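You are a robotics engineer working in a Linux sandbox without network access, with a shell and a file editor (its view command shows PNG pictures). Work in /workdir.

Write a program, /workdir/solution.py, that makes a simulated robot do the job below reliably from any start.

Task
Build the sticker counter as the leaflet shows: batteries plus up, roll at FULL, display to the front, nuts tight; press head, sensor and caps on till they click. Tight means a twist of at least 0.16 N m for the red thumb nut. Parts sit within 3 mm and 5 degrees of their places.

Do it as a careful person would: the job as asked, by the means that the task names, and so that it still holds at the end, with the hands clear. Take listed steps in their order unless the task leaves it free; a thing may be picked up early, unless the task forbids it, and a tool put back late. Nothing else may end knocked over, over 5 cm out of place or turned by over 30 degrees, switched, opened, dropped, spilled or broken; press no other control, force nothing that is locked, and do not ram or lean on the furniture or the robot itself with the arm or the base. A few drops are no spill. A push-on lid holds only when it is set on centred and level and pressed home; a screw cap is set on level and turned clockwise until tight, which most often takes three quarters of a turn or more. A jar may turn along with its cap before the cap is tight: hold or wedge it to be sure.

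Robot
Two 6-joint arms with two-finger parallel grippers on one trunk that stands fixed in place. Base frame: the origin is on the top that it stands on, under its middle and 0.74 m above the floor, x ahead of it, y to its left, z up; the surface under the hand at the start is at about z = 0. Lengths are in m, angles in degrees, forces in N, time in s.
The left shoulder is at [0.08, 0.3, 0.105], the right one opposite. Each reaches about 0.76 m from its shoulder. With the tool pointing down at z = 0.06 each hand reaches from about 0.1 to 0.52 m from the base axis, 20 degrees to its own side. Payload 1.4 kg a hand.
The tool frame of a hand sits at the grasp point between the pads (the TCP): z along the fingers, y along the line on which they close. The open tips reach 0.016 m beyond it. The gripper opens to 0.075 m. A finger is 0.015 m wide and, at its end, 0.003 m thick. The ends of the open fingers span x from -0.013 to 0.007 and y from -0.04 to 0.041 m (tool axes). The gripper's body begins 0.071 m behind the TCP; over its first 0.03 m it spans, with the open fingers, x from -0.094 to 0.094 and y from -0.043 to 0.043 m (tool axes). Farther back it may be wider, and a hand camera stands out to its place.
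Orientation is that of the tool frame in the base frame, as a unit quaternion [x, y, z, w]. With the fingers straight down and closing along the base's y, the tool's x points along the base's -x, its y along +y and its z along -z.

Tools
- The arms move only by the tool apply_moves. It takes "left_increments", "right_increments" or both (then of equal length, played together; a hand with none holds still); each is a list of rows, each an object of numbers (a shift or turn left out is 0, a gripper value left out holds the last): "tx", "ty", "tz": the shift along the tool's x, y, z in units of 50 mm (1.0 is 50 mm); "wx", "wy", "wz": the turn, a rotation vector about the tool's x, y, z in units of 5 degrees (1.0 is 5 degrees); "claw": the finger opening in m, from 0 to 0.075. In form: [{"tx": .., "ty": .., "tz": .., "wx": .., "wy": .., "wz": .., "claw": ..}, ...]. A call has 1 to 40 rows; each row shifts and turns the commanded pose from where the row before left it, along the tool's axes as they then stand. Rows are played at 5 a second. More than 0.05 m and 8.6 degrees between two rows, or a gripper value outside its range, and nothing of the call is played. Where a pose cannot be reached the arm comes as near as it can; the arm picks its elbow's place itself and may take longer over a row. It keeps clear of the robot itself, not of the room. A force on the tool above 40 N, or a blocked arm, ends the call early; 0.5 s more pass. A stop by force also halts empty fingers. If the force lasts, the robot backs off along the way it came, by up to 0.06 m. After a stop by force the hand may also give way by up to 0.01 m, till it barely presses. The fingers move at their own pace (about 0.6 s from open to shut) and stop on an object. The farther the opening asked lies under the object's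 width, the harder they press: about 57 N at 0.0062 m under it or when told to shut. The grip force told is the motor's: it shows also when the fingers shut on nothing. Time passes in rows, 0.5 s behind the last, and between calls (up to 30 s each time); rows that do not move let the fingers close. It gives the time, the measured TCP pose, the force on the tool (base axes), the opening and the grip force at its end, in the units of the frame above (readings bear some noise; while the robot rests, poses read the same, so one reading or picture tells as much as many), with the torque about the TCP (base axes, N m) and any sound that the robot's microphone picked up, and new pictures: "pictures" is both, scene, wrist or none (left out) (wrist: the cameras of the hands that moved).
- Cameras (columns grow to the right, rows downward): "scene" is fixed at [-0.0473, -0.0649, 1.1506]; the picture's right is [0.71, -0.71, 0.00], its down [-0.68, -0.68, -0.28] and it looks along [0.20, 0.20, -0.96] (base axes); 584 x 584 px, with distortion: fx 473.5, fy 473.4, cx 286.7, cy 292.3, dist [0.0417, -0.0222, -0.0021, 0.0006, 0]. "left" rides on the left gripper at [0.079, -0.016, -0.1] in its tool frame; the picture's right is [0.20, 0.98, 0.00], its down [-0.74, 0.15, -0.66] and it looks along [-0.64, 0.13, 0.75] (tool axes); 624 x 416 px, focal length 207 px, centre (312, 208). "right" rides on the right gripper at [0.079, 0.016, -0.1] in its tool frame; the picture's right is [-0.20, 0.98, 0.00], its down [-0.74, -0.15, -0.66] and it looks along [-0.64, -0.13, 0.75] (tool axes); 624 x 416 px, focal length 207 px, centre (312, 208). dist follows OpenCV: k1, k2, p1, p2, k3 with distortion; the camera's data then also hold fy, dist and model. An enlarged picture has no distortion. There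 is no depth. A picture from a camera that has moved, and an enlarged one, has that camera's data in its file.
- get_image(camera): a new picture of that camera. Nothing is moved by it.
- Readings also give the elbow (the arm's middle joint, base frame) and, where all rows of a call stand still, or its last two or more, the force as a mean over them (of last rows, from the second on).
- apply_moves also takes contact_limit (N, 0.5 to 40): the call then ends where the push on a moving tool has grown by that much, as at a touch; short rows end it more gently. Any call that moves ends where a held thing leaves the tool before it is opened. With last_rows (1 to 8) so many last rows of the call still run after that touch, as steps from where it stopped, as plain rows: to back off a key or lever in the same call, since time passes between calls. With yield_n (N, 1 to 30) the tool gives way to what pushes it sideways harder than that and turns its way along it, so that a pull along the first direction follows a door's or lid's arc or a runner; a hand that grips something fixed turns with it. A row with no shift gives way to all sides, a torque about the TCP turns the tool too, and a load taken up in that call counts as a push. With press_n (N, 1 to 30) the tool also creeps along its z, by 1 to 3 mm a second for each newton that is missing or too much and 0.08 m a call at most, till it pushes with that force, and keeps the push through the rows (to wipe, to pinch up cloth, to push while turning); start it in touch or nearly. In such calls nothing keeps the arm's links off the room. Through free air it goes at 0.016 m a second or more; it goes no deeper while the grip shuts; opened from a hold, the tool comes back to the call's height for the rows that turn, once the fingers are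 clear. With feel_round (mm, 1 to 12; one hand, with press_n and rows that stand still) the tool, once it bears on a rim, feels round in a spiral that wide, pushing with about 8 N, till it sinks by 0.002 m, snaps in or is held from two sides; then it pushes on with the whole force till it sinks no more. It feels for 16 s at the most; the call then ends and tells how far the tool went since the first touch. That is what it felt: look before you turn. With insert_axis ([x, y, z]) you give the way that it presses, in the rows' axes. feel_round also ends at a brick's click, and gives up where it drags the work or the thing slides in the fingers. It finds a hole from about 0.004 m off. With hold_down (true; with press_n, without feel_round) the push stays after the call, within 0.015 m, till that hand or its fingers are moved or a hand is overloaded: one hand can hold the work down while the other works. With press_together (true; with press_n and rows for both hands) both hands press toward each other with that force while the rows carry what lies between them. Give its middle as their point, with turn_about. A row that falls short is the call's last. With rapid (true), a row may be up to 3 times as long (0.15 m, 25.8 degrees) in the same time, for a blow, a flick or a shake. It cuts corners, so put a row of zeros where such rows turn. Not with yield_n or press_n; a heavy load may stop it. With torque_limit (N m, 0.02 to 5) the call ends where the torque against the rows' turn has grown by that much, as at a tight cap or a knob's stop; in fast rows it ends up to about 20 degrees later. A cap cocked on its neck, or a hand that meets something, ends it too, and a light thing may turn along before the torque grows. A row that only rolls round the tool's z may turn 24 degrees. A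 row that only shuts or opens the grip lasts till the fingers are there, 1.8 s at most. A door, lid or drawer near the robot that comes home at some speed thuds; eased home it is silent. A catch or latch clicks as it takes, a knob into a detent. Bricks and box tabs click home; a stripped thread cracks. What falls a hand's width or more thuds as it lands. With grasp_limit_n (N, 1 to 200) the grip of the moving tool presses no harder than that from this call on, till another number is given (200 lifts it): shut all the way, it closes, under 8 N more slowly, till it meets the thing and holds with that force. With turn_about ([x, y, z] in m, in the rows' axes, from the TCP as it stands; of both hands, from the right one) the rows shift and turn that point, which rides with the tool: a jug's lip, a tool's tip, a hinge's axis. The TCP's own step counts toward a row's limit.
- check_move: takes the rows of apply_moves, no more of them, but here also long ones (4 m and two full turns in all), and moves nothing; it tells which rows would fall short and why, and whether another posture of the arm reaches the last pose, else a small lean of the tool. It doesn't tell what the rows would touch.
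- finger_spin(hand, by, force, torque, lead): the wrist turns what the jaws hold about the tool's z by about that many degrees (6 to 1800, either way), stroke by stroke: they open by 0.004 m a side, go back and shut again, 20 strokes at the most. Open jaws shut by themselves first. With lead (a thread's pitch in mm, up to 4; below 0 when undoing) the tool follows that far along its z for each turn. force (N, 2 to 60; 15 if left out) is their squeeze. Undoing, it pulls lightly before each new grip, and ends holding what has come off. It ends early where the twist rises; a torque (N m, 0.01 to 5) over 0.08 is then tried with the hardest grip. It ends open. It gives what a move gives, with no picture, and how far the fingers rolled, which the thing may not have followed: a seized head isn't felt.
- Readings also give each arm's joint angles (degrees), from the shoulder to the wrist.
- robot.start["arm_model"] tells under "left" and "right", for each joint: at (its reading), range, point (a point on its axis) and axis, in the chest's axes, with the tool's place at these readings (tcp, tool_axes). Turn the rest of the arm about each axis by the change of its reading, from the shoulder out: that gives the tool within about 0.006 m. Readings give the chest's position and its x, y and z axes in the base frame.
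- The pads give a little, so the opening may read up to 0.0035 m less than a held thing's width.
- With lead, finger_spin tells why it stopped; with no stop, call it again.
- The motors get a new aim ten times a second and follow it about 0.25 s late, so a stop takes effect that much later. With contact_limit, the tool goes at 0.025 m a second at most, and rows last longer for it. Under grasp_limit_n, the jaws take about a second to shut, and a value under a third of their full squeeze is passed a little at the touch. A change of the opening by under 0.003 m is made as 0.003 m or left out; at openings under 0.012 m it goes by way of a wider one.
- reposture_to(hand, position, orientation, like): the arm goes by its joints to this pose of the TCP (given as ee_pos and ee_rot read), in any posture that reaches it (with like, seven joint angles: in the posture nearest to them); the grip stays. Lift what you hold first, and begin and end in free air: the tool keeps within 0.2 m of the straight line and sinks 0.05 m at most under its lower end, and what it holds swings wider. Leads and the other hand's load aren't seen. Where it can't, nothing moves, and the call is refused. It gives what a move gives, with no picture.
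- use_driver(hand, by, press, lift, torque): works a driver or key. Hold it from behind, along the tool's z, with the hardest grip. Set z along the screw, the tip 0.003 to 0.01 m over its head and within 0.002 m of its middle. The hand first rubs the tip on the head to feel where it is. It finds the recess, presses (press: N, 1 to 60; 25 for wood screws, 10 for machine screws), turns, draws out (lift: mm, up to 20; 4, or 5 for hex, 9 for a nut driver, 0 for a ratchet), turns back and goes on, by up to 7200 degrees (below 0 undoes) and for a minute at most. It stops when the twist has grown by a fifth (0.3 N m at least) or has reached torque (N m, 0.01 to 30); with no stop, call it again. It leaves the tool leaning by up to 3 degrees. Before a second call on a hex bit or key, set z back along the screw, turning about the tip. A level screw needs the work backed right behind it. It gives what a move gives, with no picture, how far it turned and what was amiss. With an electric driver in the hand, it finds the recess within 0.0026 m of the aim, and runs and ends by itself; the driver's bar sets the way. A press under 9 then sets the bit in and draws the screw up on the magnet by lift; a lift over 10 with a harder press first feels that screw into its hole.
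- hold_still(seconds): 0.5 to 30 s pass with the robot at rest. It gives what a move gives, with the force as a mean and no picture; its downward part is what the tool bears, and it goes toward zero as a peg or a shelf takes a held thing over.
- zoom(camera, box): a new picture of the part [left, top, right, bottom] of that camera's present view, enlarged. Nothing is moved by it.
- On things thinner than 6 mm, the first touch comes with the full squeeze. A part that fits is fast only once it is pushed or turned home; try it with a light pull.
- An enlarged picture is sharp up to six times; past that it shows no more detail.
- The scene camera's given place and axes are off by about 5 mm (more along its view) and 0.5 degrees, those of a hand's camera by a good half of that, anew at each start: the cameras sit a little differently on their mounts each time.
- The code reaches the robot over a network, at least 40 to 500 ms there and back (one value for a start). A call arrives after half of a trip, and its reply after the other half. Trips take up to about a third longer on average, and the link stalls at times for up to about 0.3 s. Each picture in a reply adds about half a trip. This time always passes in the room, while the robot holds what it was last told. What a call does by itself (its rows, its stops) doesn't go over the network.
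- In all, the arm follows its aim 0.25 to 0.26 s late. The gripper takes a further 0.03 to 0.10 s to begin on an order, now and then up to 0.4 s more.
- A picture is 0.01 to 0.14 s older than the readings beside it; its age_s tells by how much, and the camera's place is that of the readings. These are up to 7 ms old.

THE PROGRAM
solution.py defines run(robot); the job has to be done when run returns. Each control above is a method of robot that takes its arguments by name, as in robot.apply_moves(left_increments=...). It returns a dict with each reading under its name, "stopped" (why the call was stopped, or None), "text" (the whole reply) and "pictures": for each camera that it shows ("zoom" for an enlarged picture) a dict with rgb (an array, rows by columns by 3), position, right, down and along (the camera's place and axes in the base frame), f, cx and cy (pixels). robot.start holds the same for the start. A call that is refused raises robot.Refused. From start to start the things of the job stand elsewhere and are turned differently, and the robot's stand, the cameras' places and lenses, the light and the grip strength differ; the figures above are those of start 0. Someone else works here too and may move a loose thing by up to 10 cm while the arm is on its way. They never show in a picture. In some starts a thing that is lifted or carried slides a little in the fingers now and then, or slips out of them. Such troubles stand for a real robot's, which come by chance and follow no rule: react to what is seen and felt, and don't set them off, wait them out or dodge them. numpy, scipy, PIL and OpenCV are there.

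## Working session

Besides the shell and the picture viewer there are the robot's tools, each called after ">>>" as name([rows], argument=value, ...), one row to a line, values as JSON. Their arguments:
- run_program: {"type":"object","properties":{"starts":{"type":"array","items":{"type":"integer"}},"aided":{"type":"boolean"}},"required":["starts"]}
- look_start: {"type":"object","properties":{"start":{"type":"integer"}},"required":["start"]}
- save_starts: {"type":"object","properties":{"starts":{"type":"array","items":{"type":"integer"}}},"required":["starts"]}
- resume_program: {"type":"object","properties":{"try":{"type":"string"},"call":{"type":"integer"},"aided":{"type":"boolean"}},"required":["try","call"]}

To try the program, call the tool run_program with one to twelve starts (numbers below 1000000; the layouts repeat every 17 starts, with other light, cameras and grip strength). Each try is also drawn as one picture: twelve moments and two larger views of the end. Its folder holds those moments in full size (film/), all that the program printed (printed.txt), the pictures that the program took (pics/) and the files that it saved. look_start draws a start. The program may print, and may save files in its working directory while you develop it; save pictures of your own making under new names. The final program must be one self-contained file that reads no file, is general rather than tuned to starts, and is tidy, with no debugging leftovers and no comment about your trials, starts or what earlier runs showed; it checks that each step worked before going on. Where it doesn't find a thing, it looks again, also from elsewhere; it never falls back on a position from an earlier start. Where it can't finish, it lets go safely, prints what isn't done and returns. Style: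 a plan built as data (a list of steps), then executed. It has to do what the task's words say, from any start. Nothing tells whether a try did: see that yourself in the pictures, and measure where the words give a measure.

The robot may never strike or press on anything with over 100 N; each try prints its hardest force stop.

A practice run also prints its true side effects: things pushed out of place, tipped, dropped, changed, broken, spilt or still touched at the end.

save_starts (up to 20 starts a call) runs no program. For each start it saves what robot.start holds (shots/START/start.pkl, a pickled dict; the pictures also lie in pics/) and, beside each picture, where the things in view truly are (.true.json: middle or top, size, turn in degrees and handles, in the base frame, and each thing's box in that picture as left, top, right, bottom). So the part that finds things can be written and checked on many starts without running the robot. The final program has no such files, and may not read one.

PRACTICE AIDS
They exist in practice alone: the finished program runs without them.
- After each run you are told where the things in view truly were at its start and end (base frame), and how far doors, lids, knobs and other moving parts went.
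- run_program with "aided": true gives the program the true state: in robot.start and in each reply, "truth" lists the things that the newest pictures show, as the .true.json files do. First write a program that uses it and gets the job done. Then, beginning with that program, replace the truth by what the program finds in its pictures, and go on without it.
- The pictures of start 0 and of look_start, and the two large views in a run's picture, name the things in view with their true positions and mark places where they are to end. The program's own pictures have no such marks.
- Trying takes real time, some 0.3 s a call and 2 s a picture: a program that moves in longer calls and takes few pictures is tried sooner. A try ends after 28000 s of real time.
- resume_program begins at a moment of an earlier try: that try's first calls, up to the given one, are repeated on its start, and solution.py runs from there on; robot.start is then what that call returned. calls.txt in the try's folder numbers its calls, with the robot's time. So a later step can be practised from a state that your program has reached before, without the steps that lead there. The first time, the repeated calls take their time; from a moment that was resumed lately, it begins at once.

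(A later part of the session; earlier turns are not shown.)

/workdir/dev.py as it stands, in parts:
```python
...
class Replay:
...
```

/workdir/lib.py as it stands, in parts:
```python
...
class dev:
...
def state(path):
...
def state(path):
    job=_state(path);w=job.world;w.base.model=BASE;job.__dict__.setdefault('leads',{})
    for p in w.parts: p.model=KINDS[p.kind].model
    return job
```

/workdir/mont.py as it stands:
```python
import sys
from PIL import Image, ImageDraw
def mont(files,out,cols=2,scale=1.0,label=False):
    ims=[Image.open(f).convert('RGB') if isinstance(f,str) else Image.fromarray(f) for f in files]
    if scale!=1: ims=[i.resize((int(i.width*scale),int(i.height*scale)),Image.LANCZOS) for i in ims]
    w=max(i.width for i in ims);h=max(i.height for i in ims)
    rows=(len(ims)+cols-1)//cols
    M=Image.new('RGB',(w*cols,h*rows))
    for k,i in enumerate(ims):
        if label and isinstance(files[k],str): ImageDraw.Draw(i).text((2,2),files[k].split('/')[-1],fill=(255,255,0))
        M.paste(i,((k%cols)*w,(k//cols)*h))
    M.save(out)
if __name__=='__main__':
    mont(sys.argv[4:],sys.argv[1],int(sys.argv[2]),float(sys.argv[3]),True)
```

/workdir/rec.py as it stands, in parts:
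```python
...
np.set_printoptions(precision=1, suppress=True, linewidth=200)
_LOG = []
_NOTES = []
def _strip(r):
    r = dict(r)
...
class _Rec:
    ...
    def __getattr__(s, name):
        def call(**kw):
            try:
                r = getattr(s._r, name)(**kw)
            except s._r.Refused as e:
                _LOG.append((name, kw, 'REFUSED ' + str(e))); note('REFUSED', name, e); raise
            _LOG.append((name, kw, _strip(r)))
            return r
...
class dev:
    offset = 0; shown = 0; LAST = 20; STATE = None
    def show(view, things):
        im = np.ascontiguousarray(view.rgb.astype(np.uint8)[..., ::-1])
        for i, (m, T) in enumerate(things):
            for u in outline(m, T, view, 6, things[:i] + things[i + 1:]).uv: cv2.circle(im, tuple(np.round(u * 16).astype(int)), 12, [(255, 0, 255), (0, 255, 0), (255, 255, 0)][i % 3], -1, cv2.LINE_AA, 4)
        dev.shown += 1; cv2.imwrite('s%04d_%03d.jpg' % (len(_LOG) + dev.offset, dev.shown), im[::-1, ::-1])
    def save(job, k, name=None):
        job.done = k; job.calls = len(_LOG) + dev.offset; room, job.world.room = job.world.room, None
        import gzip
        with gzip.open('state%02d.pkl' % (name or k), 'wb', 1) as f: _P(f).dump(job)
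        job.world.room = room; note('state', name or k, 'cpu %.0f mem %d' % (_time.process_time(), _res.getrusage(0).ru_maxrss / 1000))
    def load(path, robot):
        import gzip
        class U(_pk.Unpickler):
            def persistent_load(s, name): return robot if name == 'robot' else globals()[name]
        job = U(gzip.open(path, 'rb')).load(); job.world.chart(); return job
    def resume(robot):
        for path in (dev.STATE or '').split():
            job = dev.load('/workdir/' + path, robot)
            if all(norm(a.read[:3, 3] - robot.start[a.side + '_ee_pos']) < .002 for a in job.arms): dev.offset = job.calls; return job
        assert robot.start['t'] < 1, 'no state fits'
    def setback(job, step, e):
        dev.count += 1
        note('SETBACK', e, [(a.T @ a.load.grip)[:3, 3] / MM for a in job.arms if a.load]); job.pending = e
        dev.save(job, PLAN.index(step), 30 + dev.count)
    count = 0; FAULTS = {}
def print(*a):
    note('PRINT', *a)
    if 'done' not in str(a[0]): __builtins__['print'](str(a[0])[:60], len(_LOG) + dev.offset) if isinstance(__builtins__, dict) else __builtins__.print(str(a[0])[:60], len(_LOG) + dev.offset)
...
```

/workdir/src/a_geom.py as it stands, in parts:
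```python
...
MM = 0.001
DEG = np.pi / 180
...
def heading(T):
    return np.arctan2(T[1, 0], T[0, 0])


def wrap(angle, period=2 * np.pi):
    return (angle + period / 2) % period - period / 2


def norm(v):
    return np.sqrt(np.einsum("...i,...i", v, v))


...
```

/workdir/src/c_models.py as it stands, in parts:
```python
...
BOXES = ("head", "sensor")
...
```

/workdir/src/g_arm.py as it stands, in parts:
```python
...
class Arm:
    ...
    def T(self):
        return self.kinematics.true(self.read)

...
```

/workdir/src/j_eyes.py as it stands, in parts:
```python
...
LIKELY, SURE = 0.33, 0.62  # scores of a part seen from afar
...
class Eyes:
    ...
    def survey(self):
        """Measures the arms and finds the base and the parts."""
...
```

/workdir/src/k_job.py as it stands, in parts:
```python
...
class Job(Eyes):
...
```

```bash
cd /workdir; python3 - <<'E'
s=open('rec.py').read()
s=s.replace("""        def call(**kw):
            try:""","""        def call(**kw):
            if _time.monotonic() - _T0 > dev.WALL or _time.process_time() > dev.CPU: raise RuntimeError('WATCHDOG')
            try:""")
s=s.replace("_LOG = []\n","_LOG = []\n_T0 = _time.monotonic()\n",1)
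s=s.replace("offset = 0; shown = 0;","WALL = 4500; CPU = 900; offset = 0; shown = 0;")
open('rec.py','w').write(s)
E
grep -h "state 20\|state 0 " runs/022_*/notes.txt
cat > t.py <<'E'
import sys,time
from lib import *
def note(*a): pass
for s in sys.argv[1:]:
    d='runs/022_start'+s
    old=state(d+'/state00.pkl')
    r=Replay(d,old.calls);job=Job(r);t=time.process_time()
    try: job.survey();end='ok'
    except Replay.End as e: end='END %s'%e
    out=[]
    for p in old.world.parts:
        c=[q for q in job.world.parts if q.kind==p.kind]
        if not c: out.append('no '+p.kind);continue
        q=min(c,key=lambda q:norm(q.T[:3,3]-p.T[:3,3]));dd=norm(q.T[:3,3]-p.T[:3,3])/MM;dh=wrap(heading(q.T)-heading(p.T),np.pi if p.kind=='sensor' else 2*np.pi)/DEG if p.kind in BOXES else 0
        if dd>2 or abs(dh)>2 or q.score<SURE: out.append('%s %.1f %.0f s%.2f'%(p.kind,dd,dh,q.score))
    print(s,end,r.i,old.calls,'cpu %.0f'%(time.process_time()-t),len(job.world.parts),out,flush=True)
E
(OMP_NUM_THREADS=1 python3 t.py 36 38 39 40 41 42 > v/o1.txt 2>&1 & OMP_NUM_THREADS=1 python3 t.py 43 44 45 46 47 48 > v/o2.txt 2>&1; wait); cat v/o1.txt v/o2.txt
```

```text
[50] state 0 cpu 63 mem 250
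[710] state 20 cpu 223 mem 314
[40] state 0 cpu 51 mem 240
[669] state 20 cpu 222 mem 302
[44] state 0 cpu 58 mem 246
[985] state 20 cpu 552 mem 309
[45] state 0 cpu 99 mem 246
[871] state 20 cpu 378 mem 301
[43] state 0 cpu 48 mem 240
[696] state 20 cpu 179 mem 299
[89] state 0 cpu 174 mem 375
[920] state 20 cpu 572 mem 380
[53] state 0 cpu 104 mem 250
[630] state 20 cpu 228 mem 308
[50] state 0 cpu 65 mem 250
[687] state 20 cpu 204 mem 301
[82] state 0 cpu 169 mem 339
[680] state 20 cpu 305 mem 376
[51] state 0 cpu 66 mem 267
[704] state 20 cpu 239 mem 314
[49] state 0 cpu 100 mem 249
[812] state 20 cpu 455 mem 325
[46] state 0 cpu 51 mem 242
[727] state 20 cpu 223 mem 294
   route 0 short -2.0 ends 15.0 40.0
   route 0 short -2.0 ends 16.3 39.0
   mount left 0.95 [4.21 1.32 0.57]
   route 0 short -12.6 ends 37.6 40.0
   route 0 short -14.0 ends 40.0 39.0
   mount right 0.58 [-3.11 -2.45 -0.4 ]
   route 0 short -13.1 ends 38.1 40.0
   mount right 0.85 [-3.36 -2.29 -0.45]
   route 0 short -15.0 ends 40.0 40.0
   route 0 short -15.0 ends 40.0 40.0
   route 0 short -9.0 ends 40.0 34.0
   route 0 short -9.4 ends 34.4 39.0
   route 0 short -13.3 ends 38.3 40.0
   route 0 short -12.9 ends 40.0 37.9
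   route 0 short -12.9 ends 37.9 40.0
   route 0 short -15.0 ends 40.0 40.0
   route 0 short -15.0 ends 40.0 40.0
   route 0 short -15.0 ends 40.0 40.0
   route 0 short -15.0 ends 40.0 40.0
   route 0 short -9.0 ends 40.0 34.0
   route 0 short -8.5 ends 33.5 39.0
   route 0 short -14.3 ends 39.5 40.0
   route 0 short -12.9 ends 40.0 37.9
   route 0 short -14.1 ends 39.1 40.0
   route 0 short -15.0 ends 40.0 40.0
   route 0 short -15.0 ends 40.0 40.0
   base [292.5   76.08] -0.588 lllllrrr [4. 1. 3. 4. 1. 3. 2. 4.]
   found platter [250.61 306.16  18.  ] [ 0. -0.  1.] 0.83
   found platter [375.15 233.5   18.  ] [ 0. -0.  1.] 0.81
   found flange [431.84 -98.9    7.5 ] [-0.  0.  1.] 0.90
   found flange [ 243.84 -339.12    7.5 ] [0. 0. 1.] 0.80
   found roll [485.54 430.71  17.  ] [-0.  0.  1.] 0.75
   found head [ 349.57 -192.53   31.  ] [-0.  0.  1.] 0.69
   found sensor [438.68 334.57  27.  ] [-0. -0.  1.] 0.82
   found nut [386.16 373.03   6.6 ] [0. 0. 1.] 0.73
   found nut [481.54 188.33   6.6 ] [-0.  0.  1.] 0.73
   found battery [ 486.83 -217.62   25.  ] [-0. -0.  1.] 0.94
   found battery [ 346.6  -133.62   25.  ] [ 0. -0.  1.] 0.84
   found core [288.5  468.08  17.  ] [0. 0. 1.] 0.84
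   found bush [ 98.24 408.25   6.  ] [-0. -0.  1.] 0.81
   found bush [200.35 440.55   6.  ] [0. 0. 1.] 0.80
   found cap [313.62 -65.66   6.  ] [ 0. -0.  1.] 0.91
   found cap [231.3  -43.05   6.  ] [-0. -0.  1.] 0.91
   found cap [ 504.26 -103.28    6.  ] [-0. -0.  1.] 0.87
   found roller [ 499.97 -158.44   18.  ] [-0. -0.  1.] 0.76
   found roller [ 463.15 -274.71   18.  ] [0. 0. 1.] 0.72
   found roller [ 559.79 -156.85   18.  ] [ 0. -0.  1.] 0.48
   look at [ 559.79 -156.85   18.  ] right
   route 0 short -15.0 ends 40.0 40.0
36 END call 44: apply_moves recorded, get_image asked 44 50 cpu 35 20 ['head 0.0 -180 s0.69', 'core 2.9 0 s0.84', 'roller 3.3 0 s0.48']
   route 0 short -2.0 ends 14.7 40.0
   route 0 short -2.0 ends 19.5 39.0
   mount left 0.94 [-2.37 -1.25  1.3 ]
   route 0 short -13.3 ends 38.3 40.0
   route 0 short -14.0 ends 40.0 39.0
   mount right 0.89 [ 2.27 -2.03 -0.71]
   route 0 short -13.4 ends 38.4 40.0
   route 0 short -15.0 ends 40.0 40.0
   route 0 short -9.0 ends 40.0 34.0
   route 0 short -9.2 ends 34.2 39.0
   route 0 short -13.8 ends 39.0 40.0
   route 0 short -12.9 ends 40.0 37.9
   route 0 short -12.1 ends 37.1 40.0
   route 0 short -15.0 ends 40.0 40.0
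   route 0 short -15.0 ends 40.0 40.0
   route 0 short -15.0 ends 40.0 40.0
   route 0 short -15.0 ends 40.0 40.0
   route 0 short -9.0 ends 40.0 34.0
   route 0 short -8.4 ends 33.4 39.0
   route 0 short -14.2 ends 39.4 40.0
   route 0 short -12.9 ends 40.0 37.9
   route 0 short -13.7 ends 38.7 40.0
   route 0 short -15.0 ends 40.0 40.0
   route 0 short -15.0 ends 40.0 40.0
   base [336.97  10.31] -93.2 lllllrrrr [4. 1. 1. 1. 1. 2. 3. 9. 2.]
   found platter [177.45 376.43  18.  ] [-0.  0.  1.] 0.81
   found platter [375.17 248.62  18.  ] [0. 0. 1.] 0.80
   found flange [162.2  -39.97   7.5 ] [ 0. -0.  1.] 0.87
   found flange [ 391.43 -195.46    7.5 ] [-0. -0.  1.] 0.85
   found roll [519.95 331.22  17.  ] [0. 0. 1.] 0.75
   found head [ 471.46 -106.81   31.  ] [-0. -0.  1.] 0.74
   found sensor [475.38  35.77  27.  ] [-0. -0.  1.] 0.72
   found nut [471.3  187.45   6.6 ] [-0. -0.  1.] 0.73
   found nut [477.28 100.76   6.6 ] [-0. -0.  1.] 0.69
   found battery [ 231.19 -445.42   25.  ] [ 0. -0.  1.] 0.94
   found battery [ 316.78 -201.37   25.  ] [-0. -0.  1.] 0.92
   found core [393.87 393.05  17.  ] [-0.  0.  1.] 0.83
   found bush [287.3  283.13   6.  ] [0. 0. 1.] 0.90
   found bush [196.61 238.63   6.  ] [0. 0. 1.] 0.89
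   found cap [ 497.67 -171.64    6.  ] [ 0. -0.  1.] 0.92
   found cap [ 523.63 -275.06    6.  ] [ 0. -0.  1.] 0.90
   found cap [ 115.17 -210.93    6.  ] [-0.  0.  1.] 0.88
   found roller [ 194.34 -117.79   18.  ] [-0. -0.  1.] 0.87
   found roller [ 425.65 -408.21   18.  ] [-0. -0.  1.] 0.78
   found roller [ 292.92 -345.05   18.  ] [0. 0. 1.] 0.78
   display left 1 -0.01 px 4
   display left 1 -0.01 px 3
   display right 1 -0.01 px 9
   display right 1 -0.01 px 9
   display right 1 -0.01 px 11
   display right 1 0.01 px 10
   display right 1 -0.00 px 8
   head [ 471.46 -106.81] 96.3 evidence 2.6
38 ok 40 40 cpu 33 20 []
   route 0 short -2.0 ends 14.8 40.0
   route 0 short -2.0 ends 16.0 39.0
   mount left 0.95 [-3.69 -0.49  3.37]
   route 0 short -13.4 ends 38.4 40.0
   route 0 short -14.0 ends 40.0 39.0
   mount right 0.91 [ 1.85  0.67 -1.45]
   route 0 short -14.1 ends 39.1 40.0
   route 0 short -15.0 ends 40.0 40.0
   route 0 short -9.0 ends 40.0 34.0
   route 0 short -9.4 ends 34.4 39.0
   route 0 short -14.0 ends 39.1 40.0
   route 0 short -12.9 ends 40.0 37.9
   route 0 short -13.0 ends 38.0 40.0
   route 0 short -15.0 ends 40.0 40.0
   route 0 short -15.0 ends 40.0 40.0
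   route 0 short -15.0 ends 40.0 40.0
   route 0 short -15.0 ends 40.0 40.0
   route 0 short -9.0 ends 40.0 34.0
   route 0 short -8.8 ends 33.8 39.0
   route 0 short -14.4 ends 39.6 40.0
   route 0 short -12.9 ends 40.0 37.9
   route 0 short -12.4 ends 37.4 40.0
   route 0 short -15.0 ends 40.0 40.0
   route 0 short -15.0 ends 40.0 40.0
   base [330.67  35.74] -88.2 lllllrrrr [6. 2. 2. 7. 2. 1. 2. 4. 1.]
   found platter [413.75 452.47  18.  ] [-0. -0.  1.] 0.86
   found platter [ 96.6  125.78  18.  ] [-0. -0.  1.] 0.82
   found flange [ 347.08 -169.47    7.5 ] [-0. -0.  1.] 0.91
   found flange [137.16 -50.07   7.5 ] [-0.  0.  1.] 0.87
   found roll [351.28 312.29  17.  ] [ 0. -0.  1.] 0.83
   found head [503.21 154.23  31.  ] [-0.  0.  1.] 0.69
   found sensor [207.96 158.27  27.  ] [ 0. -0.  1.] 0.82
   found nut [457.39 136.24   6.6 ] [ 0. -0.  1.] 0.71
   found nut [464.12  66.22   6.6 ] [-0.  0.  1.] 0.68
   found battery [492.48  -1.08  25.  ] [-0. -0.  1.] 0.94
   found battery [448.12 -51.93  25.  ] [-0.  0.  1.] 0.92
   found core [232.68 369.76  17.  ] [-0.  0.  1.] 0.84
   found bush [274.67 265.37   6.  ] [ 0. -0.  1.] 0.91
   found bush [450.7  236.18   6.  ] [-0. -0.  1.] 0.82
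   found cap [ 256.4  -342.88    6.  ] [-0. -0.  1.] 0.94
   found cap [ 335.39 -387.82    6.  ] [ 0. -0.  1.] 0.94
   found cap [ 108.23 -405.28    6.  ] [0. 0. 1.] 0.84
   found roller [ 416.84 -157.25   18.  ] [0. 0. 1.] 0.85
   found roller [ 546.01 -352.69   18.  ] [0. 0. 1.] 0.82
   found roller [ 308.24 -345.33   18.  ] [-0. -0.  1.] 0.78
   display left -1 0.22 px 9
   display left -1 0.22 px 10
   display left -1 0.22 px 11
   display left -1 0.24 px 10
   display left -1 0.22 px 8
   display right -1 0.21 px 5
   head [503.21 154.23] -88.8 evidence 2.9
39 ok 40 44 cpu 31 20 []
   route 0 short -2.0 ends 15.8 40.0
   route 0 short -2.0 ends 17.8 39.0
   mount left 0.94 [3.79 0.98 1.47]
   route 0 short -13.0 ends 38.0 40.0
   route 0 short -14.0 ends 40.0 39.0
   mount right 0.61 [1.2  1.66 2.53]
   route 0 short -13.5 ends 38.5 40.0
   mount right 0.93 [1.51 1.54 2.71]
   route 0 short -15.0 ends 40.0 40.0
   route 0 short -15.0 ends 40.0 40.0
   route 0 short -9.0 ends 40.0 34.0
   route 0 short -8.5 ends 33.5 39.0
   route 0 short -14.4 ends 39.6 40.0
   route 0 short -12.9 ends 40.0 37.9
   route 0 short -12.4 ends 37.4 40.0
   route 0 short -15.0 ends 40.0 40.0
   route 0 short -15.0 ends 40.0 40.0
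   route 0 short -15.0 ends 40.0 40.0
   route 0 short -15.0 ends 40.0 40.0
   route 0 short -9.0 ends 40.0 34.0
   route 0 short -9.0 ends 34.0 39.0
   route 0 short -13.4 ends 38.5 40.0
   route 0 short -12.9 ends 40.0 37.9
   route 0 short -12.4 ends 37.4 40.0
   route 0 short -15.0 ends 40.0 40.0
   route 0 short -15.0 ends 40.0 40.0
   base [337.53 123.42] -90.3 lllllllrrrr [3. 2. 2. 1. 1. 2. 2. 1. 2. 1. 1.]
   found platter [391.3  377.77  18.  ] [ 0. -0.  1.] 0.85
   found platter [229.67 365.9   18.  ] [0. 0. 1.] 0.84
   found flange [ 401.13 -105.16    7.5 ] [ 0. -0.  1.] 0.92
   found flange [ 181.2  -319.53    7.5 ] [-0.  0.  1.] 0.86
   found roll [309.68 514.47  17.  ] [0. 0. 1.] 0.76
   found head [500.12  18.5   31.  ] [0. 0. 1.] 0.54
   found sensor [449.22  84.29  27.  ] [0. 0. 1.] 0.82
   found nut [445.59 229.33   6.6 ] [ 0. -0.  1.] 0.72
   found nut [456.01 166.49   6.6 ] [-0.  0.  1.] 0.68
   found battery [ 188.97 -148.11   25.  ] [-0.  0.  1.] 0.94
   found battery [491.18 106.63  25.  ] [-0. -0.  1.] 0.90
   found core [216.68 162.48  17.  ] [-0. -0.  1.] 0.81
   found bush [486.02 300.71   6.  ] [-0. -0.  1.] 0.81
   found bush [ 93.39 447.19   6.  ] [-0. -0.  1.] 0.80
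   found cap [ 306.91 -378.94    6.  ] [0. 0. 1.] 0.93
   found cap [218.8   -6.31   6.  ] [-0.  0.  1.] 0.91
   found cap [150.12  -5.6    6.  ] [ 0. -0.  1.] 0.89
   found roller [ 241.17 -125.78   18.  ] [ 0. -0.  1.] 0.85
   found roller [172.13  93.46  18.  ] [0. 0. 1.] 0.82
   look at [500.12  18.5   31.  ] right
   route 0 short -8.0 ends 40.0 33.0
   inspect head [500.12  18.5   31.  ] 0.54 -> 0.79 sup 0.70 [1.9  2.73 0.  ] [-0. -0.  1.]
   look at [317.5 567.5  20. ] left
   route 0 short -10.2 ends 35.2 40.0
40 END  45 45 cpu 34 19 ['head 0.2 180 s1.00', 'roller 185.4 0 s0.85']
   route 0 short -2.0 ends 14.8 40.0
   route 0 short -2.0 ends 15.0 39.0
   mount left 0.86 [-0.13  1.    0.45]
   route 0 short -13.8 ends 38.8 40.0
   route 0 short -14.0 ends 40.0 39.0
   mount right 0.90 [ 5.39 -0.2  -5.58]
   route 0 short -14.1 ends 39.1 40.0
   route 0 short -15.0 ends 40.0 40.0
   route 0 short -9.0 ends 40.0 34.0
   route 0 short -9.0 ends 34.0 39.0
   route 0 short -13.9 ends 39.0 40.0
   route 0 short -12.9 ends 40.0 37.9
   route 0 short -12.2 ends 37.2 40.0
   route 0 short -15.0 ends 40.0 40.0
   route 0 short -15.0 ends 40.0 40.0
   route 0 short -15.0 ends 40.0 40.0
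   route 0 short -15.0 ends 40.0 40.0
   route 0 short -9.0 ends 40.0 34.0
   route 0 short -8.9 ends 33.9 39.0
   route 0 short -13.9 ends 39.1 40.0
   route 0 short -12.9 ends 40.0 37.9
   route 0 short -12.1 ends 37.1 40.0
   route 0 short -15.0 ends 40.0 40.0
   route 0 short -15.0 ends 40.0 40.0
   base [229.71 -28.81] 1.6 llllrrrr [ 1.  2.  5.  1.  1.  4. 13.  1.]
   found platter [422.01 293.3   18.  ] [-0. -0.  1.] 0.83
   found platter [125.99 134.52  18.  ] [0. 0. 1.] 0.82
   found flange [ 286.41 -205.63    7.5 ] [0. 0. 1.] 0.91
   found flange [ 397.68 -190.37    7.5 ] [0. 0. 1.] 0.91
   found roll [313.17 355.56  17.  ] [0. 0. 1.] 0.82
   found head [ 423.75 -365.94   31.  ] [0. 0. 1.] 0.56
   found sensor [393.39 115.95  27.  ] [-0.  0.  1.] 0.80
   found nut [415.   177.91   6.6 ] [-0.  0.  1.] 0.76
   found nut [467.75 157.16   6.6 ] [-0.  0.  1.] 0.72
   found battery [ 494.45 -209.87   25.  ] [-0. -0.  1.] 0.95
   found battery [ 121.97 -137.88   25.  ] [-0. -0.  1.] 0.88
   found core [432.47  41.18  17.  ] [-0.  0.  1.] 0.85
   found bush [288.94 210.51   6.  ] [-0. -0.  1.] 0.87
   found bush [284.52 158.7    6.  ] [0. 0. 1.] 0.84
   found cap [ 210.59 -202.35    6.  ] [-0.  0.  1.] 0.93
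   found cap [ 409.75 -450.76    6.  ] [ 0. -0.  1.] 0.91
   found cap [ 209.48 -158.55    6.  ] [0. 0. 1.] 0.87
   found roller [ 192.1  -263.93   18.  ] [-0. -0.  1.] 0.88
   found roller [468.87 -80.31  18.  ] [-0.  0.  1.] 0.81
   found roller [ 178.47 -397.11   18.  ] [ 0. -0.  1.] 0.77
   look at [ 423.75 -365.94   31.  ] right
   route 1 short -5.9 ends 40.0 30.9
   inspect head [ 423.75 -365.94   31.  ] 0.56 -> 0.66 sup 0.57 [ 2.11 -1.51 -0.  ] [0. 0. 1.]
   display left -1 0.15 px 1
   display right -1 0.18 px 6
   display right -1 0.19 px 5
   display right -1 0.18 px 5
   display right -1 0.18 px 5
   display right -1 0.22 px 8
   display right -1 0.21 px 18
   display right -1 0.22 px 55
   head [ 425.86 -367.45] -81.8 evidence 4.3
41 ok 43 43 cpu 29 20 ['head 1.6 -3 s1.00']
   route 0 short -1.0 ends 15.1 40.0
   route 0 short -2.0 ends 15.9 39.0
   mount left 0.90 [-0.39 -1.95 -3.34]
   route 0 short -13.9 ends 38.9 40.0
   route 0 short -14.0 ends 40.0 39.0
   mount right 0.77 [ 0.99  0.71 -2.4 ]
   route 0 short -14.6 ends 39.6 40.0
   mount right 0.77 [ 0.89  0.75 -2.64]
   route 0 short -15.0 ends 40.0 40.0
   mount right 0.77 [ 1.01  0.67 -2.49]
   route 0 short -15.0 ends 40.0 40.0
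   mount right 0.95 [ 0.97  0.71 -2.46]
   route 0 short -15.0 ends 40.0 40.0
   route 0 short -15.0 ends 40.0 40.0
   route 0 short -9.0 ends 40.0 34.0
   route 0 short -9.5 ends 34.5 39.0
   route 0 short -14.2 ends 39.4 40.0
   route 0 short -12.9 ends 40.0 37.9
   route 0 short -13.4 ends 38.4 40.0
   route 0 short -15.0 ends 40.0 40.0
   route 0 short -15.0 ends 40.0 40.0
   route 0 short -15.0 ends 40.0 40.0
   route 0 short -15.0 ends 40.0 40.0
   route 0 short -9.0 ends 40.0 34.0
   route 0 short -9.2 ends 34.2 39.0
   route 0 short -12.9 ends 37.9 40.0
   route 0 short -12.9 ends 40.0 37.9
   route 0 short -13.7 ends 38.7 40.0
   route 0 short -15.0 ends 40.0 40.0
   route 0 short -15.0 ends 40.0 40.0
   base [ 353.39 -248.53] -88.9 llrrrrrrrr [ 3.  1.  2.  1.  2.  2.  2.  2. 10.  4.]
   found platter [370.97 189.91  18.  ] [-0.  0.  1.] 0.84
   found platter [211.52  91.72  18.  ] [-0. -0.  1.] 0.82
   found flange [ 387.6  -486.13    7.5 ] [0. 0. 1.] 0.89
   found flange [ 178.1 -300.8    7.5] [0. 0. 1.] 0.86
   found roll [498.66  56.79  17.  ] [-0. -0.  1.] 0.77
   found head [ 493.36 -417.79   31.  ] [-0.  0.  1.] 0.79
   found sensor [ 238.5  -154.81   27.  ] [-0. -0.  1.] 0.77
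   found nut [ 467.86 -157.01    6.6 ] [-0.  0.  1.] 0.70
   found nut [ 480.72 -226.55    6.6 ] [-0. -0.  1.] 0.70
   found battery [ 279.55 -463.27   25.  ] [0. 0. 1.] 0.95
   found battery [ 453.46 -672.03   25.  ] [ 0. -0.  1.] 0.92
   found core [248.55 -47.07  17.  ] [ 0. -0.  1.] 0.74
   found bush [ 167.48 -194.31    6.  ] [ 0. -0.  1.] 0.86
   found bush [312.75   8.41   6.  ] [0. 0. 1.] 0.82
< truncated lines 337-388 >
...  7.5 ] [0. 0. 1.] 0.86
   found flange [ 222.87 -586.99    7.5 ] [-0.  0.  1.] 0.82
   found roll [525.45 145.55  17.  ] [-0.  0.  1.] 0.72
   found head [ 272.34 -400.87   31.  ] [0. 0. 1.] 0.58
   found sensor [ 175.64 -100.99   27.  ] [0. 0. 1.] 0.77
   found nut [ 456.53 -193.23    6.6 ] [-0.  0.  1.] 0.71
   found nut [453.75 -41.47   6.6 ] [-0. -0.  1.] 0.65
   found battery [ 145.5  -427.92   25.  ] [ 0. -0.  1.] 0.88
   found battery [ 160.74 -334.86   25.  ] [-0. -0.  1.] 0.84
   found core [364.36   3.11  17.  ] [ 0. -0.  1.] 0.80
   found bush [248.99   6.65   6.  ] [0. 0. 1.] 0.83
   found bush [147.96  24.56   6.  ] [-0. -0.  1.] 0.80
   found cap [ 310.42 -589.42    6.  ] [ 0. -0.  1.] 0.85
   found cap [ 525.73 -468.21    6.  ] [ 0. -0.  1.] 0.83
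   found cap [ 302.41 -677.09    6.  ] [0. 0. 1.] 0.81
   found roller [ 467.93 -247.09   18.  ] [0. 0. 1.] 0.76
   found roller [ 452.26 -307.37   18.  ] [-0.  0.  1.] 0.73
   found roller [ 393.01 -559.19   18.  ] [-0. -0.  1.] 0.53
   look at [ 272.34 -400.87   31.  ] right
   route 0 short -7.2 ends 40.0 32.2
   inspect head [ 272.34 -400.87   31.  ] 0.58 -> 0.75 sup 0.54 [ 1.28 -3.52 -0.  ] [-0. -0.  1.]
   look at [ 393.01 -559.19   18.  ] right
   route 0 short -7.1 ends 32.1 40.0
   inspect roller [ 393.01 -559.19   18.  ] 0.53 -> 0.91 sup 0.69 [-0.06 -1.69 -0.  ] [ 0. -0.  1.]
   display left -1 0.19 px 4
   display right -1 0.19 px 7
   display right -1 0.10 px 4
   display right -1 0.19 px 8
   display right -1 0.05 px 2
   display right -1 0.10 px 5
   display right -1 0.12 px 8
   look at [ 273.62 -404.39   40.  ] right
   route 0 short -8.2 ends 40.0 33.2
   display right 1 -0.01 px 18
   display right 1 -0.00 px 47
   head [ 273.62 -404.39] 136 evidence 4.3
43 ok 53 53 cpu 51 20 []
   route 0 short -2.0 ends 14.6 40.0
   route 0 short -2.0 ends 16.6 39.0
   mount left 0.93 [3.92 2.52 0.07]
   route 0 short -12.5 ends 37.5 40.0
   route 0 short -14.0 ends 40.0 39.0
   mount right 0.77 [-1.51 -0.05  2.71]
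   route 0 short -14.8 ends 39.8 40.0
   mount right 0.77 [-1.66  0.1   2.36]
   route 0 short -15.0 ends 40.0 40.0
   mount right 0.90 [-1.51 -0.1   2.75]
   route 0 short -15.0 ends 40.0 40.0
   route 0 short -15.0 ends 40.0 40.0
   route 0 short -9.0 ends 40.0 34.0
   route 0 short -9.5 ends 34.5 39.0
   route 0 short -14.7 ends 40.0 40.0
   route 0 short -12.9 ends 40.0 37.9
   route 0 short -12.3 ends 37.3 40.0
   route 0 short -15.0 ends 40.0 40.0
   route 0 short -15.0 ends 40.0 40.0
   route 0 short -15.0 ends 40.0 40.0
   route 0 short -15.0 ends 40.0 40.0
   route 0 short -9.0 ends 40.0 34.0
   route 0 short -8.8 ends 33.8 39.0
   route 0 short -14.1 ends 39.3 40.0
   route 0 short -12.9 ends 40.0 37.9
   route 0 short -13.1 ends 38.1 40.0
   route 0 short -15.0 ends 40.0 40.0
   route 0 short -15.0 ends 40.0 40.0
   base [ 335.39 -180.  ] -90 llrrrrrrrr [2. 3. 2. 1. 3. 2. 1. 2. 9. 4.]
   found platter [298.11  29.66  18.  ] [0. 0. 1.] 0.85
   found platter [462.49  97.32  18.  ] [0. 0. 1.] 0.85
   found flange [ 149.61 -128.53    7.5 ] [-0. -0.  1.] 0.84
   found flange [ 446.98 -661.19    7.5 ] [-0. -0.  1.] 0.82
   found roll [327.05 265.1   17.  ] [ 0. -0.  1.] 0.78
   found head [ 557.3  -481.95   31.  ] [-0.  0.  1.] 0.66
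   found sensor [ 483.76 -234.03   27.  ] [-0. -0.  1.] 0.75
   found nut [479.5  -95.26   6.6 ] [-0.  0.  1.] 0.69
   found nut [475.88 -38.42   6.6 ] [ 0. -0.  1.] 0.62
   found battery [ 447.84 -158.18   25.  ] [-0.  0.  1.] 0.95
   found core [116.6  -25.86  17.  ] [-0.  0.  1.] 0.66
   found bush [208.45 -31.52   6.  ] [0. 0. 1.] 0.83
   found bush [145.2  104.52   6.  ] [ 0. -0.  1.] 0.80
   found cap [ 264.85 -360.66    6.  ] [ 0. -0.  1.] 0.92
   found cap [ 153.15 -232.42    6.  ] [-0.  0.  1.] 0.92
   found cap [ 424.05 -391.27    6.  ] [-0.  0.  1.] 0.92
   found roller [ 376.1  -362.87   18.  ] [-0.  0.  1.] 0.82
   found roller [ 352.63 -593.3    18.  ] [0. 0. 1.] 0.75
   found roller [  73.65 -462.64   18.  ] [-0. -0.  1.] 0.59
   look at [475.88 -38.42   6.6 ] right
   route 0 short -9.7 ends 40.0 40.0
   inspect nut [475.88 -38.42   6.6 ] 0.62 -> 0.77 sup 0.70 [ 0.16 -1.33  0.  ] [-0.  0.  1.]
   look at [  73.65 -462.64   18.  ] right
   route 0 short -13.3 ends 40.0 40.0
   inspect roller [  73.65 -462.64   18.  ] 0.59 -> 0.91 sup 0.69 [-2.07 -1.93 -0.  ] [0. 0. 1.]
   look at [260. 420.  20.] left
   route 0 short -3.3 ends 28.3 40.0
44 END  50 50 cpu 41 19 ['nut 3.1 0 s1.00', 'battery 338.9 0 s0.95']
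   route 0 short -2.0 ends 14.8 40.0
   route 0 short -2.0 ends 15.5 39.0
   mount left 0.86 [ 1.78 -1.42 -3.57]
   route 0 short -12.4 ends 37.4 40.0
   route 0 short -14.0 ends 40.0 39.0
   mount right 0.83 [ 1.15 -0.76 -1.85]
   route 0 short -14.3 ends 39.3 40.0
   route 0 short -15.0 ends 40.0 40.0
   route 0 short -9.0 ends 40.0 34.0
   route 0 short -9.6 ends 34.6 39.0
   route 0 short -14.4 ends 39.6 40.0
   route 0 short -12.9 ends 40.0 37.9
   route 0 short -12.9 ends 37.9 40.0
   route 0 short -15.0 ends 40.0 40.0
   route 0 short -15.0 ends 40.0 40.0
   route 0 short -15.0 ends 40.0 40.0
   route 0 short -15.0 ends 40.0 40.0
   route 0 short -9.0 ends 40.0 34.0
   route 0 short -9.3 ends 34.3 39.0
   route 0 short -14.0 ends 39.1 40.0
   route 0 short -12.9 ends 40.0 37.9
   route 0 short -11.9 ends 36.9 40.0
   route 0 short -15.0 ends 40.0 40.0
   route 0 short -15.0 ends 40.0 40.0
   base [ 349.02 -181.49] -92.1 lllrrrrrrrr [1. 1. 0. 1. 1. 2. 1. 1. 1. 5. 4.]
   found platter [415.17  88.04  18.  ] [-0.  0.  1.] 0.85
   found platter [228.38 330.57  18.  ] [ 0. -0.  1.] 0.82
   found flange [ 403.86 -394.98    7.5 ] [-0.  0.  1.] 0.87
   found flange [ 283.21 -391.84    7.5 ] [0. 0. 1.] 0.75
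   found roll [300.39 156.67  17.  ] [0. 0. 1.] 0.82
   found head [ 180.32 -216.9    31.  ] [-0.  0.  1.] 0.76
   found sensor [308.77  33.61  27.  ] [-0. -0.  1.] 0.77
   found nut [ 471.33 -122.33    6.6 ] [0. 0. 1.] 0.63
   found nut [481.96 -49.88   6.6 ] [-0.  0.  1.] 0.60
   found battery [ 160.15 -547.62   25.  ] [-0.  0.  1.] 0.89
   found battery [ 485.15 -520.83   25.  ] [0. 0. 1.] 0.89
   found core [165.58 -37.35  17.  ] [-0. -0.  1.] 0.64
   found bush [252.69  15.73   6.  ] [ 0. -0.  1.] 0.83
   found bush [108.93  66.97   6.  ] [-0.  0.  1.] 0.79
   found cap [ 132.44 -337.64    6.  ] [0. 0. 1.] 0.89
   found cap [ 183.14 -419.86    6.  ] [0. 0. 1.] 0.88
   found cap [ 251.91 -544.18    6.  ] [0. 0. 1.] 0.80
   found roller [ 473.02 -323.74   18.  ] [ 0. -0.  1.] 0.87
   found roller [ 300.52 -601.92   18.  ] [0. 0. 1.] 0.64
   look at [481.96 -49.88   6.6 ] right
   route 0 short -14.1 ends 40.0 40.0
   inspect nut [481.96 -49.88   6.6 ] 0.60 -> 0.78 sup 0.67 [-0.62 -2.81 -0.  ] [-0.  0.  1.]
   look at [257.5 410.   20. ] left
   route 0 short -12.6 ends 37.6 40.0
   route 0 short -2.9 ends 40.0 27.9
45 END call 45: get_image recorded, apply_moves asked 45 82 cpu 29 19 ['nut 2.0 0 s0.63', 'nut 6.1 0 s1.00', 'roller 121.3 0 s0.64']
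   route 0 short -2.0 ends 14.4 40.0
   route 0 short -2.0 ends 9.8 39.0
   mount left 0.89 [-3.47 -2.18  1.87]
   route 0 short -14.0 ends 39.0 40.0
   route 0 short -14.0 ends 40.0 39.0
   mount right 0.95 [-0.01  1.82  0.62]
   route 0 short -14.1 ends 39.1 40.0
   route 0 short -15.0 ends 40.0 40.0
   route 0 short -9.0 ends 40.0 34.0
   route 0 short -8.8 ends 33.8 39.0
   route 0 short -13.8 ends 38.9 40.0
   route 0 short -12.9 ends 40.0 37.9
   route 0 short -12.7 ends 37.7 40.0
   route 0 short -15.0 ends 40.0 40.0
   route 0 short -15.0 ends 40.0 40.0
   route 0 short -15.0 ends 40.0 40.0
   route 0 short -15.0 ends 40.0 40.0
   route 0 short -9.0 ends 40.0 34.0
   route 0 short -9.2 ends 34.2 39.0
   route 0 short -13.7 ends 38.8 40.0
   route 0 short -12.9 ends 40.0 37.9
   route 0 short -12.8 ends 37.8 40.0
   route 0 short -15.0 ends 40.0 40.0
   route 0 short -15.0 ends 40.0 40.0
   base [329.78 -12.3 ] -89.3 llllrrrrr [1. 1. 3. 2. 2. 3. 1. 3. 1.]
   found platter [227.02 400.7   18.  ] [0. 0. 1.] 0.82
   found platter [214.05 248.17  18.  ] [ 0. -0.  1.] 0.80
   found flange [ 399.01 -214.12    7.5 ] [-0. -0.  1.] 0.84
   found flange [  49.1  -138.09    7.5 ] [ 0. -0.  1.] 0.64
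   found roll [428.42 402.38  17.  ] [-0. -0.  1.] 0.78
   found head [ 485.16 -156.98   31.  ] [-0.  0.  1.] 0.57
   found sensor [174.1    0.88  27.  ] [ 0. -0.  1.] 0.62
   found nut [466.75  79.22   6.6 ] [-0.  0.  1.] 0.70
   found nut [494.37   5.82   6.6 ] [-0. -0.  1.] 0.63
   found battery [ 471.04 -233.43   25.  ] [-0.  0.  1.] 0.96
   found battery [ 494.5 -442.3   25. ] [-0.  0.  1.] 0.95
   found core [429.29 286.35  17.  ] [-0.  0.  1.] 0.85
   found bush [223.05 160.29   6.  ] [ 0. -0.  1.] 0.86
   found bush [463.42 196.95   6.  ] [-0. -0.  1.] 0.82
   found cap [ 306.63 -222.34    6.  ] [ 0. -0.  1.] 0.93
   found cap [ 456.56 -435.92    6.  ] [ 0. -0.  1.] 0.85
   found cap [ 513.98 -309.9     6.  ] [-0.  0.  1.] 0.81
   found roller [ 216.88 -120.34   18.  ] [ 0. -0.  1.] 0.86
   found roller [ 478.65 -337.99   18.  ] [0. 0. 1.] 0.76
   found roller [496.93 -53.84  18.  ] [ 0. -0.  1.] 0.75
   look at [ 485.16 -156.98   31.  ] right
   route 0 short -7.7 ends 40.0 32.7
46 END call 42: apply_moves recorded, get_image asked 42 51 cpu 46 20 ['head 2.0 0 s0.57', 'sensor 2.4 13 s0.62']
   route 0 short -2.0 ends 14.3 40.0
   route 0 short -2.0 ends 15.6 39.0
   mount left 0.95 [ 1.97 -3.03  1.37]
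   route 0 short -13.5 ends 38.5 40.0
   route 0 short -14.0 ends 40.0 39.0
   mount right 0.52 [ 3.48  3.31 -2.9 ]
   route 0 short -14.2 ends 39.2 40.0
   mount right 0.91 [1.49 3.7  0.28]
   route 0 short -15.0 ends 40.0 40.0
   route 0 short -15.0 ends 40.0 40.0
   route 0 short -9.0 ends 40.0 34.0
   route 0 short -10.1 ends 35.1 39.0
   route 0 short -13.6 ends 38.7 40.0
   route 0 short -12.9 ends 40.0 37.9
   route 0 short -12.8 ends 37.8 40.0
   route 0 short -15.0 ends 40.0 40.0
   route 0 short -15.0 ends 40.0 40.0
   route 0 short -15.0 ends 40.0 40.0
   route 0 short -15.0 ends 40.0 40.0
   route 0 short -9.0 ends 40.0 34.0
   route 0 short -9.3 ends 34.3 39.0
   route 0 short -14.2 ends 39.4 40.0
   route 0 short -12.9 ends 40.0 37.9
   route 0 short -11.9 ends 36.9 40.0
   route 0 short -15.0 ends 40.0 40.0
   route 0 short -15.0 ends 40.0 40.0
   base [354.93 125.6 ] -90.3 lllllllrrr [ 1.  2.  1.  3.  1. 15.  5.  1.  3.  4.]
   found platter [298.58 370.32  18.  ] [-0.  0.  1.] 0.83
   found platter [ 97.88 501.3   18.  ] [0. 0. 1.] 0.77
   found flange [ 562.4  -162.48    7.5 ] [0. 0. 1.] 0.89
   found flange [112.96  27.56   7.5 ] [-0.  0.  1.] 0.88
   found roll [459.43 445.28  17.  ] [-0. -0.  1.] 0.78
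   found head [ 373.92 -282.41   31.  ] [-0.  0.  1.] 0.61
   found sensor [198.77   7.17  27.  ] [-0. -0.  1.] 0.73
   found nut [388.89 386.22   6.6 ] [-0. -0.  1.] 0.73
   found nut [472.84 179.24   6.6 ] [-0.  0.  1.] 0.65
   found battery [ 384.7  -129.98   25.  ] [-0.  0.  1.] 0.89
   found battery [471.76 -33.88  25.  ] [0. 0. 1.] 0.86
   found core [298.24 513.3   17.  ] [-0.  0.  1.] 0.84
   found bush [300.32 596.36   6.  ] [-0.  0.  1.] 0.77
   found bush [237.25 230.31   6.  ] [ 0. -0.  1.] 0.47
   found cap [ 199.44 -234.37    6.  ] [0. 0. 1.] 0.93
   found cap [422.78 -96.94   6.  ] [-0.  0.  1.] 0.88
   found cap [128.25 -95.58   6.  ] [-0. -0.  1.] 0.85
   found roller [385.8  -57.13  18.  ] [-0.  0.  1.] 0.85
   found roller [266.49 -46.45  18.  ] [-0.  0.  1.] 0.85
   found roller [ 483.81 -147.62   18.  ] [ 0. -0.  1.] 0.82
   look at [ 373.92 -282.41   31.  ] right
   route 0 short -2.0 ends 40.0 25.2
   inspect head [ 373.92 -282.41   31.  ] 0.61 -> 0.81 sup 0.59 [ 0.69 -0.98  0.  ] [ 0. -0.  1.]
   look at [237.25 230.31   6.  ] left
   route 0 short -1.6 ends 25.2 40.0
   route 0 short -15.0 ends 40.0 40.0
   inspect bush [237.25 230.31   6.  ] 0.47 -> 0.87 sup 0.72 [ 0.73 -2.74  0.  ] [-0. -0.  1.]
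   display left 1 0.17 px 2
   display left 1 0.12 px 3
   display right 1 0.18 px 6
   display right 1 0.15 px 5
   display right 1 0.21 px 8
   display right 1 0.15 px 5
   display right 1 0.19 px 6
   display right 1 0.23 px 9
   display right 1 0.22 px 8
   display right 1 0.24 px 9
   display right 1 0.02 px 1
   display right 1 0.01 px 1
   head [ 374.61 -283.39] -89.7 evidence -2.4
47 ok 49 49 cpu 30 20 []
   route 0 short -2.0 ends 15.0 40.0
   route 0 short -2.0 ends 15.8 39.0
   mount left 0.93 [-1.83  1.72  0.95]
   route 0 short -13.5 ends 38.5 40.0
   route 0 short -14.0 ends 40.0 39.0
   mount right 0.59 [ 4.44  2.68 -2.37]
   route 0 short -14.9 ends 39.9 40.0
   mount right 0.92 [ 4.43  2.65 -2.47]
   route 0 short -15.0 ends 40.0 40.0
   route 0 short -15.0 ends 40.0 40.0
   route 0 short -9.0 ends 40.0 34.0
   route 0 short -9.3 ends 34.3 39.0
   route 0 short -13.9 ends 39.0 40.0
   route 0 short -12.9 ends 40.0 37.9
   route 0 short -13.7 ends 38.7 40.0
   route 0 short -15.0 ends 40.0 40.0
   route 0 short -15.0 ends 40.0 40.0
   route 0 short -15.0 ends 40.0 40.0
   route 0 short -15.0 ends 40.0 40.0
   route 0 short -9.0 ends 40.0 34.0
   route 0 short -8.7 ends 33.7 39.0
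   route 0 short -13.9 ends 39.1 40.0
   route 0 short -12.9 ends 40.0 37.9
   route 0 short -14.2 ends 39.2 40.0
   route 0 short -15.0 ends 40.0 40.0
   route 0 short -15.0 ends 40.0 40.0
   base [333.05 107.04] -82.5 lllllrrr [2. 0. 1. 2. 0. 1. 3. 5.]
   found platter [394.52 326.11  18.  ] [ 0. -0.  1.] 0.83
   found platter [192.34 349.88  18.  ] [-0. -0.  1.] 0.73
   found flange [144.41  57.75   7.5 ] [0. 0. 1.] 0.86
   found flange [ 213.76 -367.04    7.5 ] [-0.  0.  1.] 0.85
   found roll [370.22 466.27  17.  ] [-0.  0.  1.] 0.77
   found head [ 308.52 -101.16   31.  ] [0. 0. 1.] 0.87
   found sensor [482.59 300.75  27.  ] [ 0. -0.  1.] 0.90
   found nut [470.36 217.87   6.6 ] [0. 0. 1.] 0.72
   found nut [480.46  81.87   6.6 ] [-0.  0.  1.] 0.65
   found battery [ 403.8  -108.04   25.  ] [0. 0. 1.] 0.93
   found battery [116.26 -76.23  25.  ] [-0.  0.  1.] 0.92
   found core [339.45 594.49  17.  ] [-0. -0.  1.] 0.82
   found bush [438.48 466.33   6.  ] [0. 0. 1.] 0.79
   found bush [196.45 476.38   6.  ] [-0. -0.  1.] 0.79
   found cap [ 447.61 -263.5     6.  ] [ 0. -0.  1.] 0.92
   found cap [462.33 -61.21   6.  ] [ 0. -0.  1.] 0.87
   found cap [ 435.77 -126.59    6.  ] [ 0. -0.  1.] 0.86
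   found roller [ 298.57 -331.05   18.  ] [-0.  0.  1.] 0.78
   found roller [ 106.79 -168.94   18.  ] [-0. -0.  1.] 0.76
   found roller [ 569.99 -180.45   18.  ] [-0. -0.  1.] 0.73
   display left 1 -0.01 px 5
   display left 1 0.01 px 7
   display right 1 -0.02 px 2
   display right 1 -0.01 px 6
   display right 1 -0.03 px 1
   look at [ 308.52 -101.16   40.  ] left
   route 0 short -15.0 ends 40.0 40.0
   route 0 short -7.8 ends 40.0 32.8
   display left 1 0.01 px 19
   display left 1 0.01 px 49
   head [ 308.52 -101.16] 70.7 evidence 4.1
48 ok 46 46 cpu 22 20 []
```

```bash
cd /workdir; for s in 40 44 45; do echo == $s; awk '/state 0/{exit} {print}' runs/022_start$s/notes.txt | grep -v "route\|display\|mount" | grep "roller\|battery\|look\|inspect" | cut -c1-120; done; grep -h "^4[2]" v/o1.txt; grep -A25 "found bush \[312.75" v/o1.txt | grep -v route | cut -c1-120
```

```text
== 40
[42]    found battery [ 189.  -148.1   25. ] [-0.  0.  1.] 0.94
[42]    found battery [491.2 106.6  25. ] [-0.  0.  1.] 0.90
[42]    found roller [ 388.8 -238.    18. ] [-0.  0.  1.] 0.86
[42]    found roller [ 241.2 -125.8   18. ] [-0.  0.  1.] 0.85
[42]    found roller [172.1  93.9  18. ] [0. 0. 1.] 0.81
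[42]    look at [499.9  21.2  31. ] right
[45]    inspect head [499.9  21.2  31. ] 0.52 -> 0.78 sup 0.74 [2.3 0.  0. ] [-0. -0.  1.]
== 44
[44]    found battery [ 447.8 -158.2   25. ] [ 0. -0.  1.] 0.95
[44]    found battery [ 394.2 -492.8   25. ] [-0.  0.  1.] 0.65
[44]    found roller [ 376.1 -362.9   18. ] [-0.  0.  1.] 0.82
[44]    found roller [ 352.6 -593.3   18. ] [-0.  0.  1.] 0.75
[44]    found roller [  73.6 -462.6   18. ] [ 0. -0.  1.] 0.59
[44]    look at [476.6 -38.3   6.5] right
[47]    inspect nut [476.6 -38.3   6.5] 0.60 -> 0.75 sup 0.68 [1.4 1.  0. ] [ 0. -0.  1.]
[47]    look at [  73.6 -462.6   18. ] right
[50]    inspect roller [  73.6 -462.6   18. ] 0.59 -> 0.91 sup 0.69 [-2.1 -1.9  0. ] [-0.  0.  1.]
== 45
[40]    found battery [ 160.2 -547.6   25. ] [-0.  0.  1.] 0.89
[40]    found battery [ 485.1 -520.8   25. ] [-0.  0.  1.] 0.89
[40]    found roller [ 472.9 -323.7   18. ] [-0.  0.  1.] 0.86
[40]    found roller [ 300.5 -601.9   18. ] [0. 0. 1.] 0.64
[40]    look at [ 472.1 -122.     6.5] right
[43]    inspect nut [ 472.1 -122.     6.5] 0.61 -> 0.72 sup 0.63 [ 1.2 -1.   0. ] [0. 0. 1.]
[43]    look at [482.5 -49.7   6.5] right
[46]    inspect nut [482.5 -49.7   6.5] 0.58 -> 0.77 sup 0.67 [0.3 2.9 0. ] [ 0. -0.  1.]
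[46]    look at [257.5 415.   20. ] left
[50]    look at [ 147.5 -600.    20. ] right
[54]    look at [247.5 465.   20. ] left
[58]    look at [270. 510.  20.] left
[61]    look at [447.5 437.5  20. ] left
[65]    look at [447.5 505.   20. ] left
[68]    look at [445. 555.  20.] left
[71]    look at [257.5 560.   20. ] left
[74]    look at [ 305.  -632.5   20. ] right
[78]    found roller [ 387.2 -686.7   18. ] [0. 0. 1.] 0.66
[78]    look at [ 180.3 -216.9   40. ] left
42 ok 52 89 cpu 26 20 []
   found bush [312.75   8.41   6.  ] [0. 0. 1.] 0.82
   found cap [ 211.2  -408.37    6.  ] [0. 0. 1.] 0.91
   found cap [  92.18 -447.99    6.  ] [0. 0. 1.] 0.84
   found cap [ 524.48 -632.72    6.  ] [ 0. -0.  1.] 0.84
   found roller [ 510.03 -292.11   18.  ] [-0. -0.  1.] 0.72
   found roller [ 551.33 -592.34   18.  ] [ 0. -0.  1.] 0.48
   found roller [  90.11 -638.42   18.  ] [-0.  0.  1.] 0.39
   look at [ 551.33 -592.34   18.  ] right
   inspect roller [ 551.33 -592.34   18.  ] 0.48 -> 0.78 sup 0.59 [-1.95 -2.45  0.  ] [ 0. -0.  1.]
   look at [  90.11 -638.42   18.  ] right
   inspect roller [  90.11 -638.42   18.  ] 0.39 -> 0.88 sup 0.65 [-1.38 -1.7   0.  ] [-0.  0.  1.]
   display right 1 0.01 px 9
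   display right 1 -0.00 px 10
   display right 1 0.01 px 11
   display right 1 0.01 px 10
   display right 1 0.01 px 8
   display right -1 -0.04 px 1
   head [ 493.36 -417.79] 45.2 evidence 2.7
42 ok 52 89 cpu 26 20 []
```

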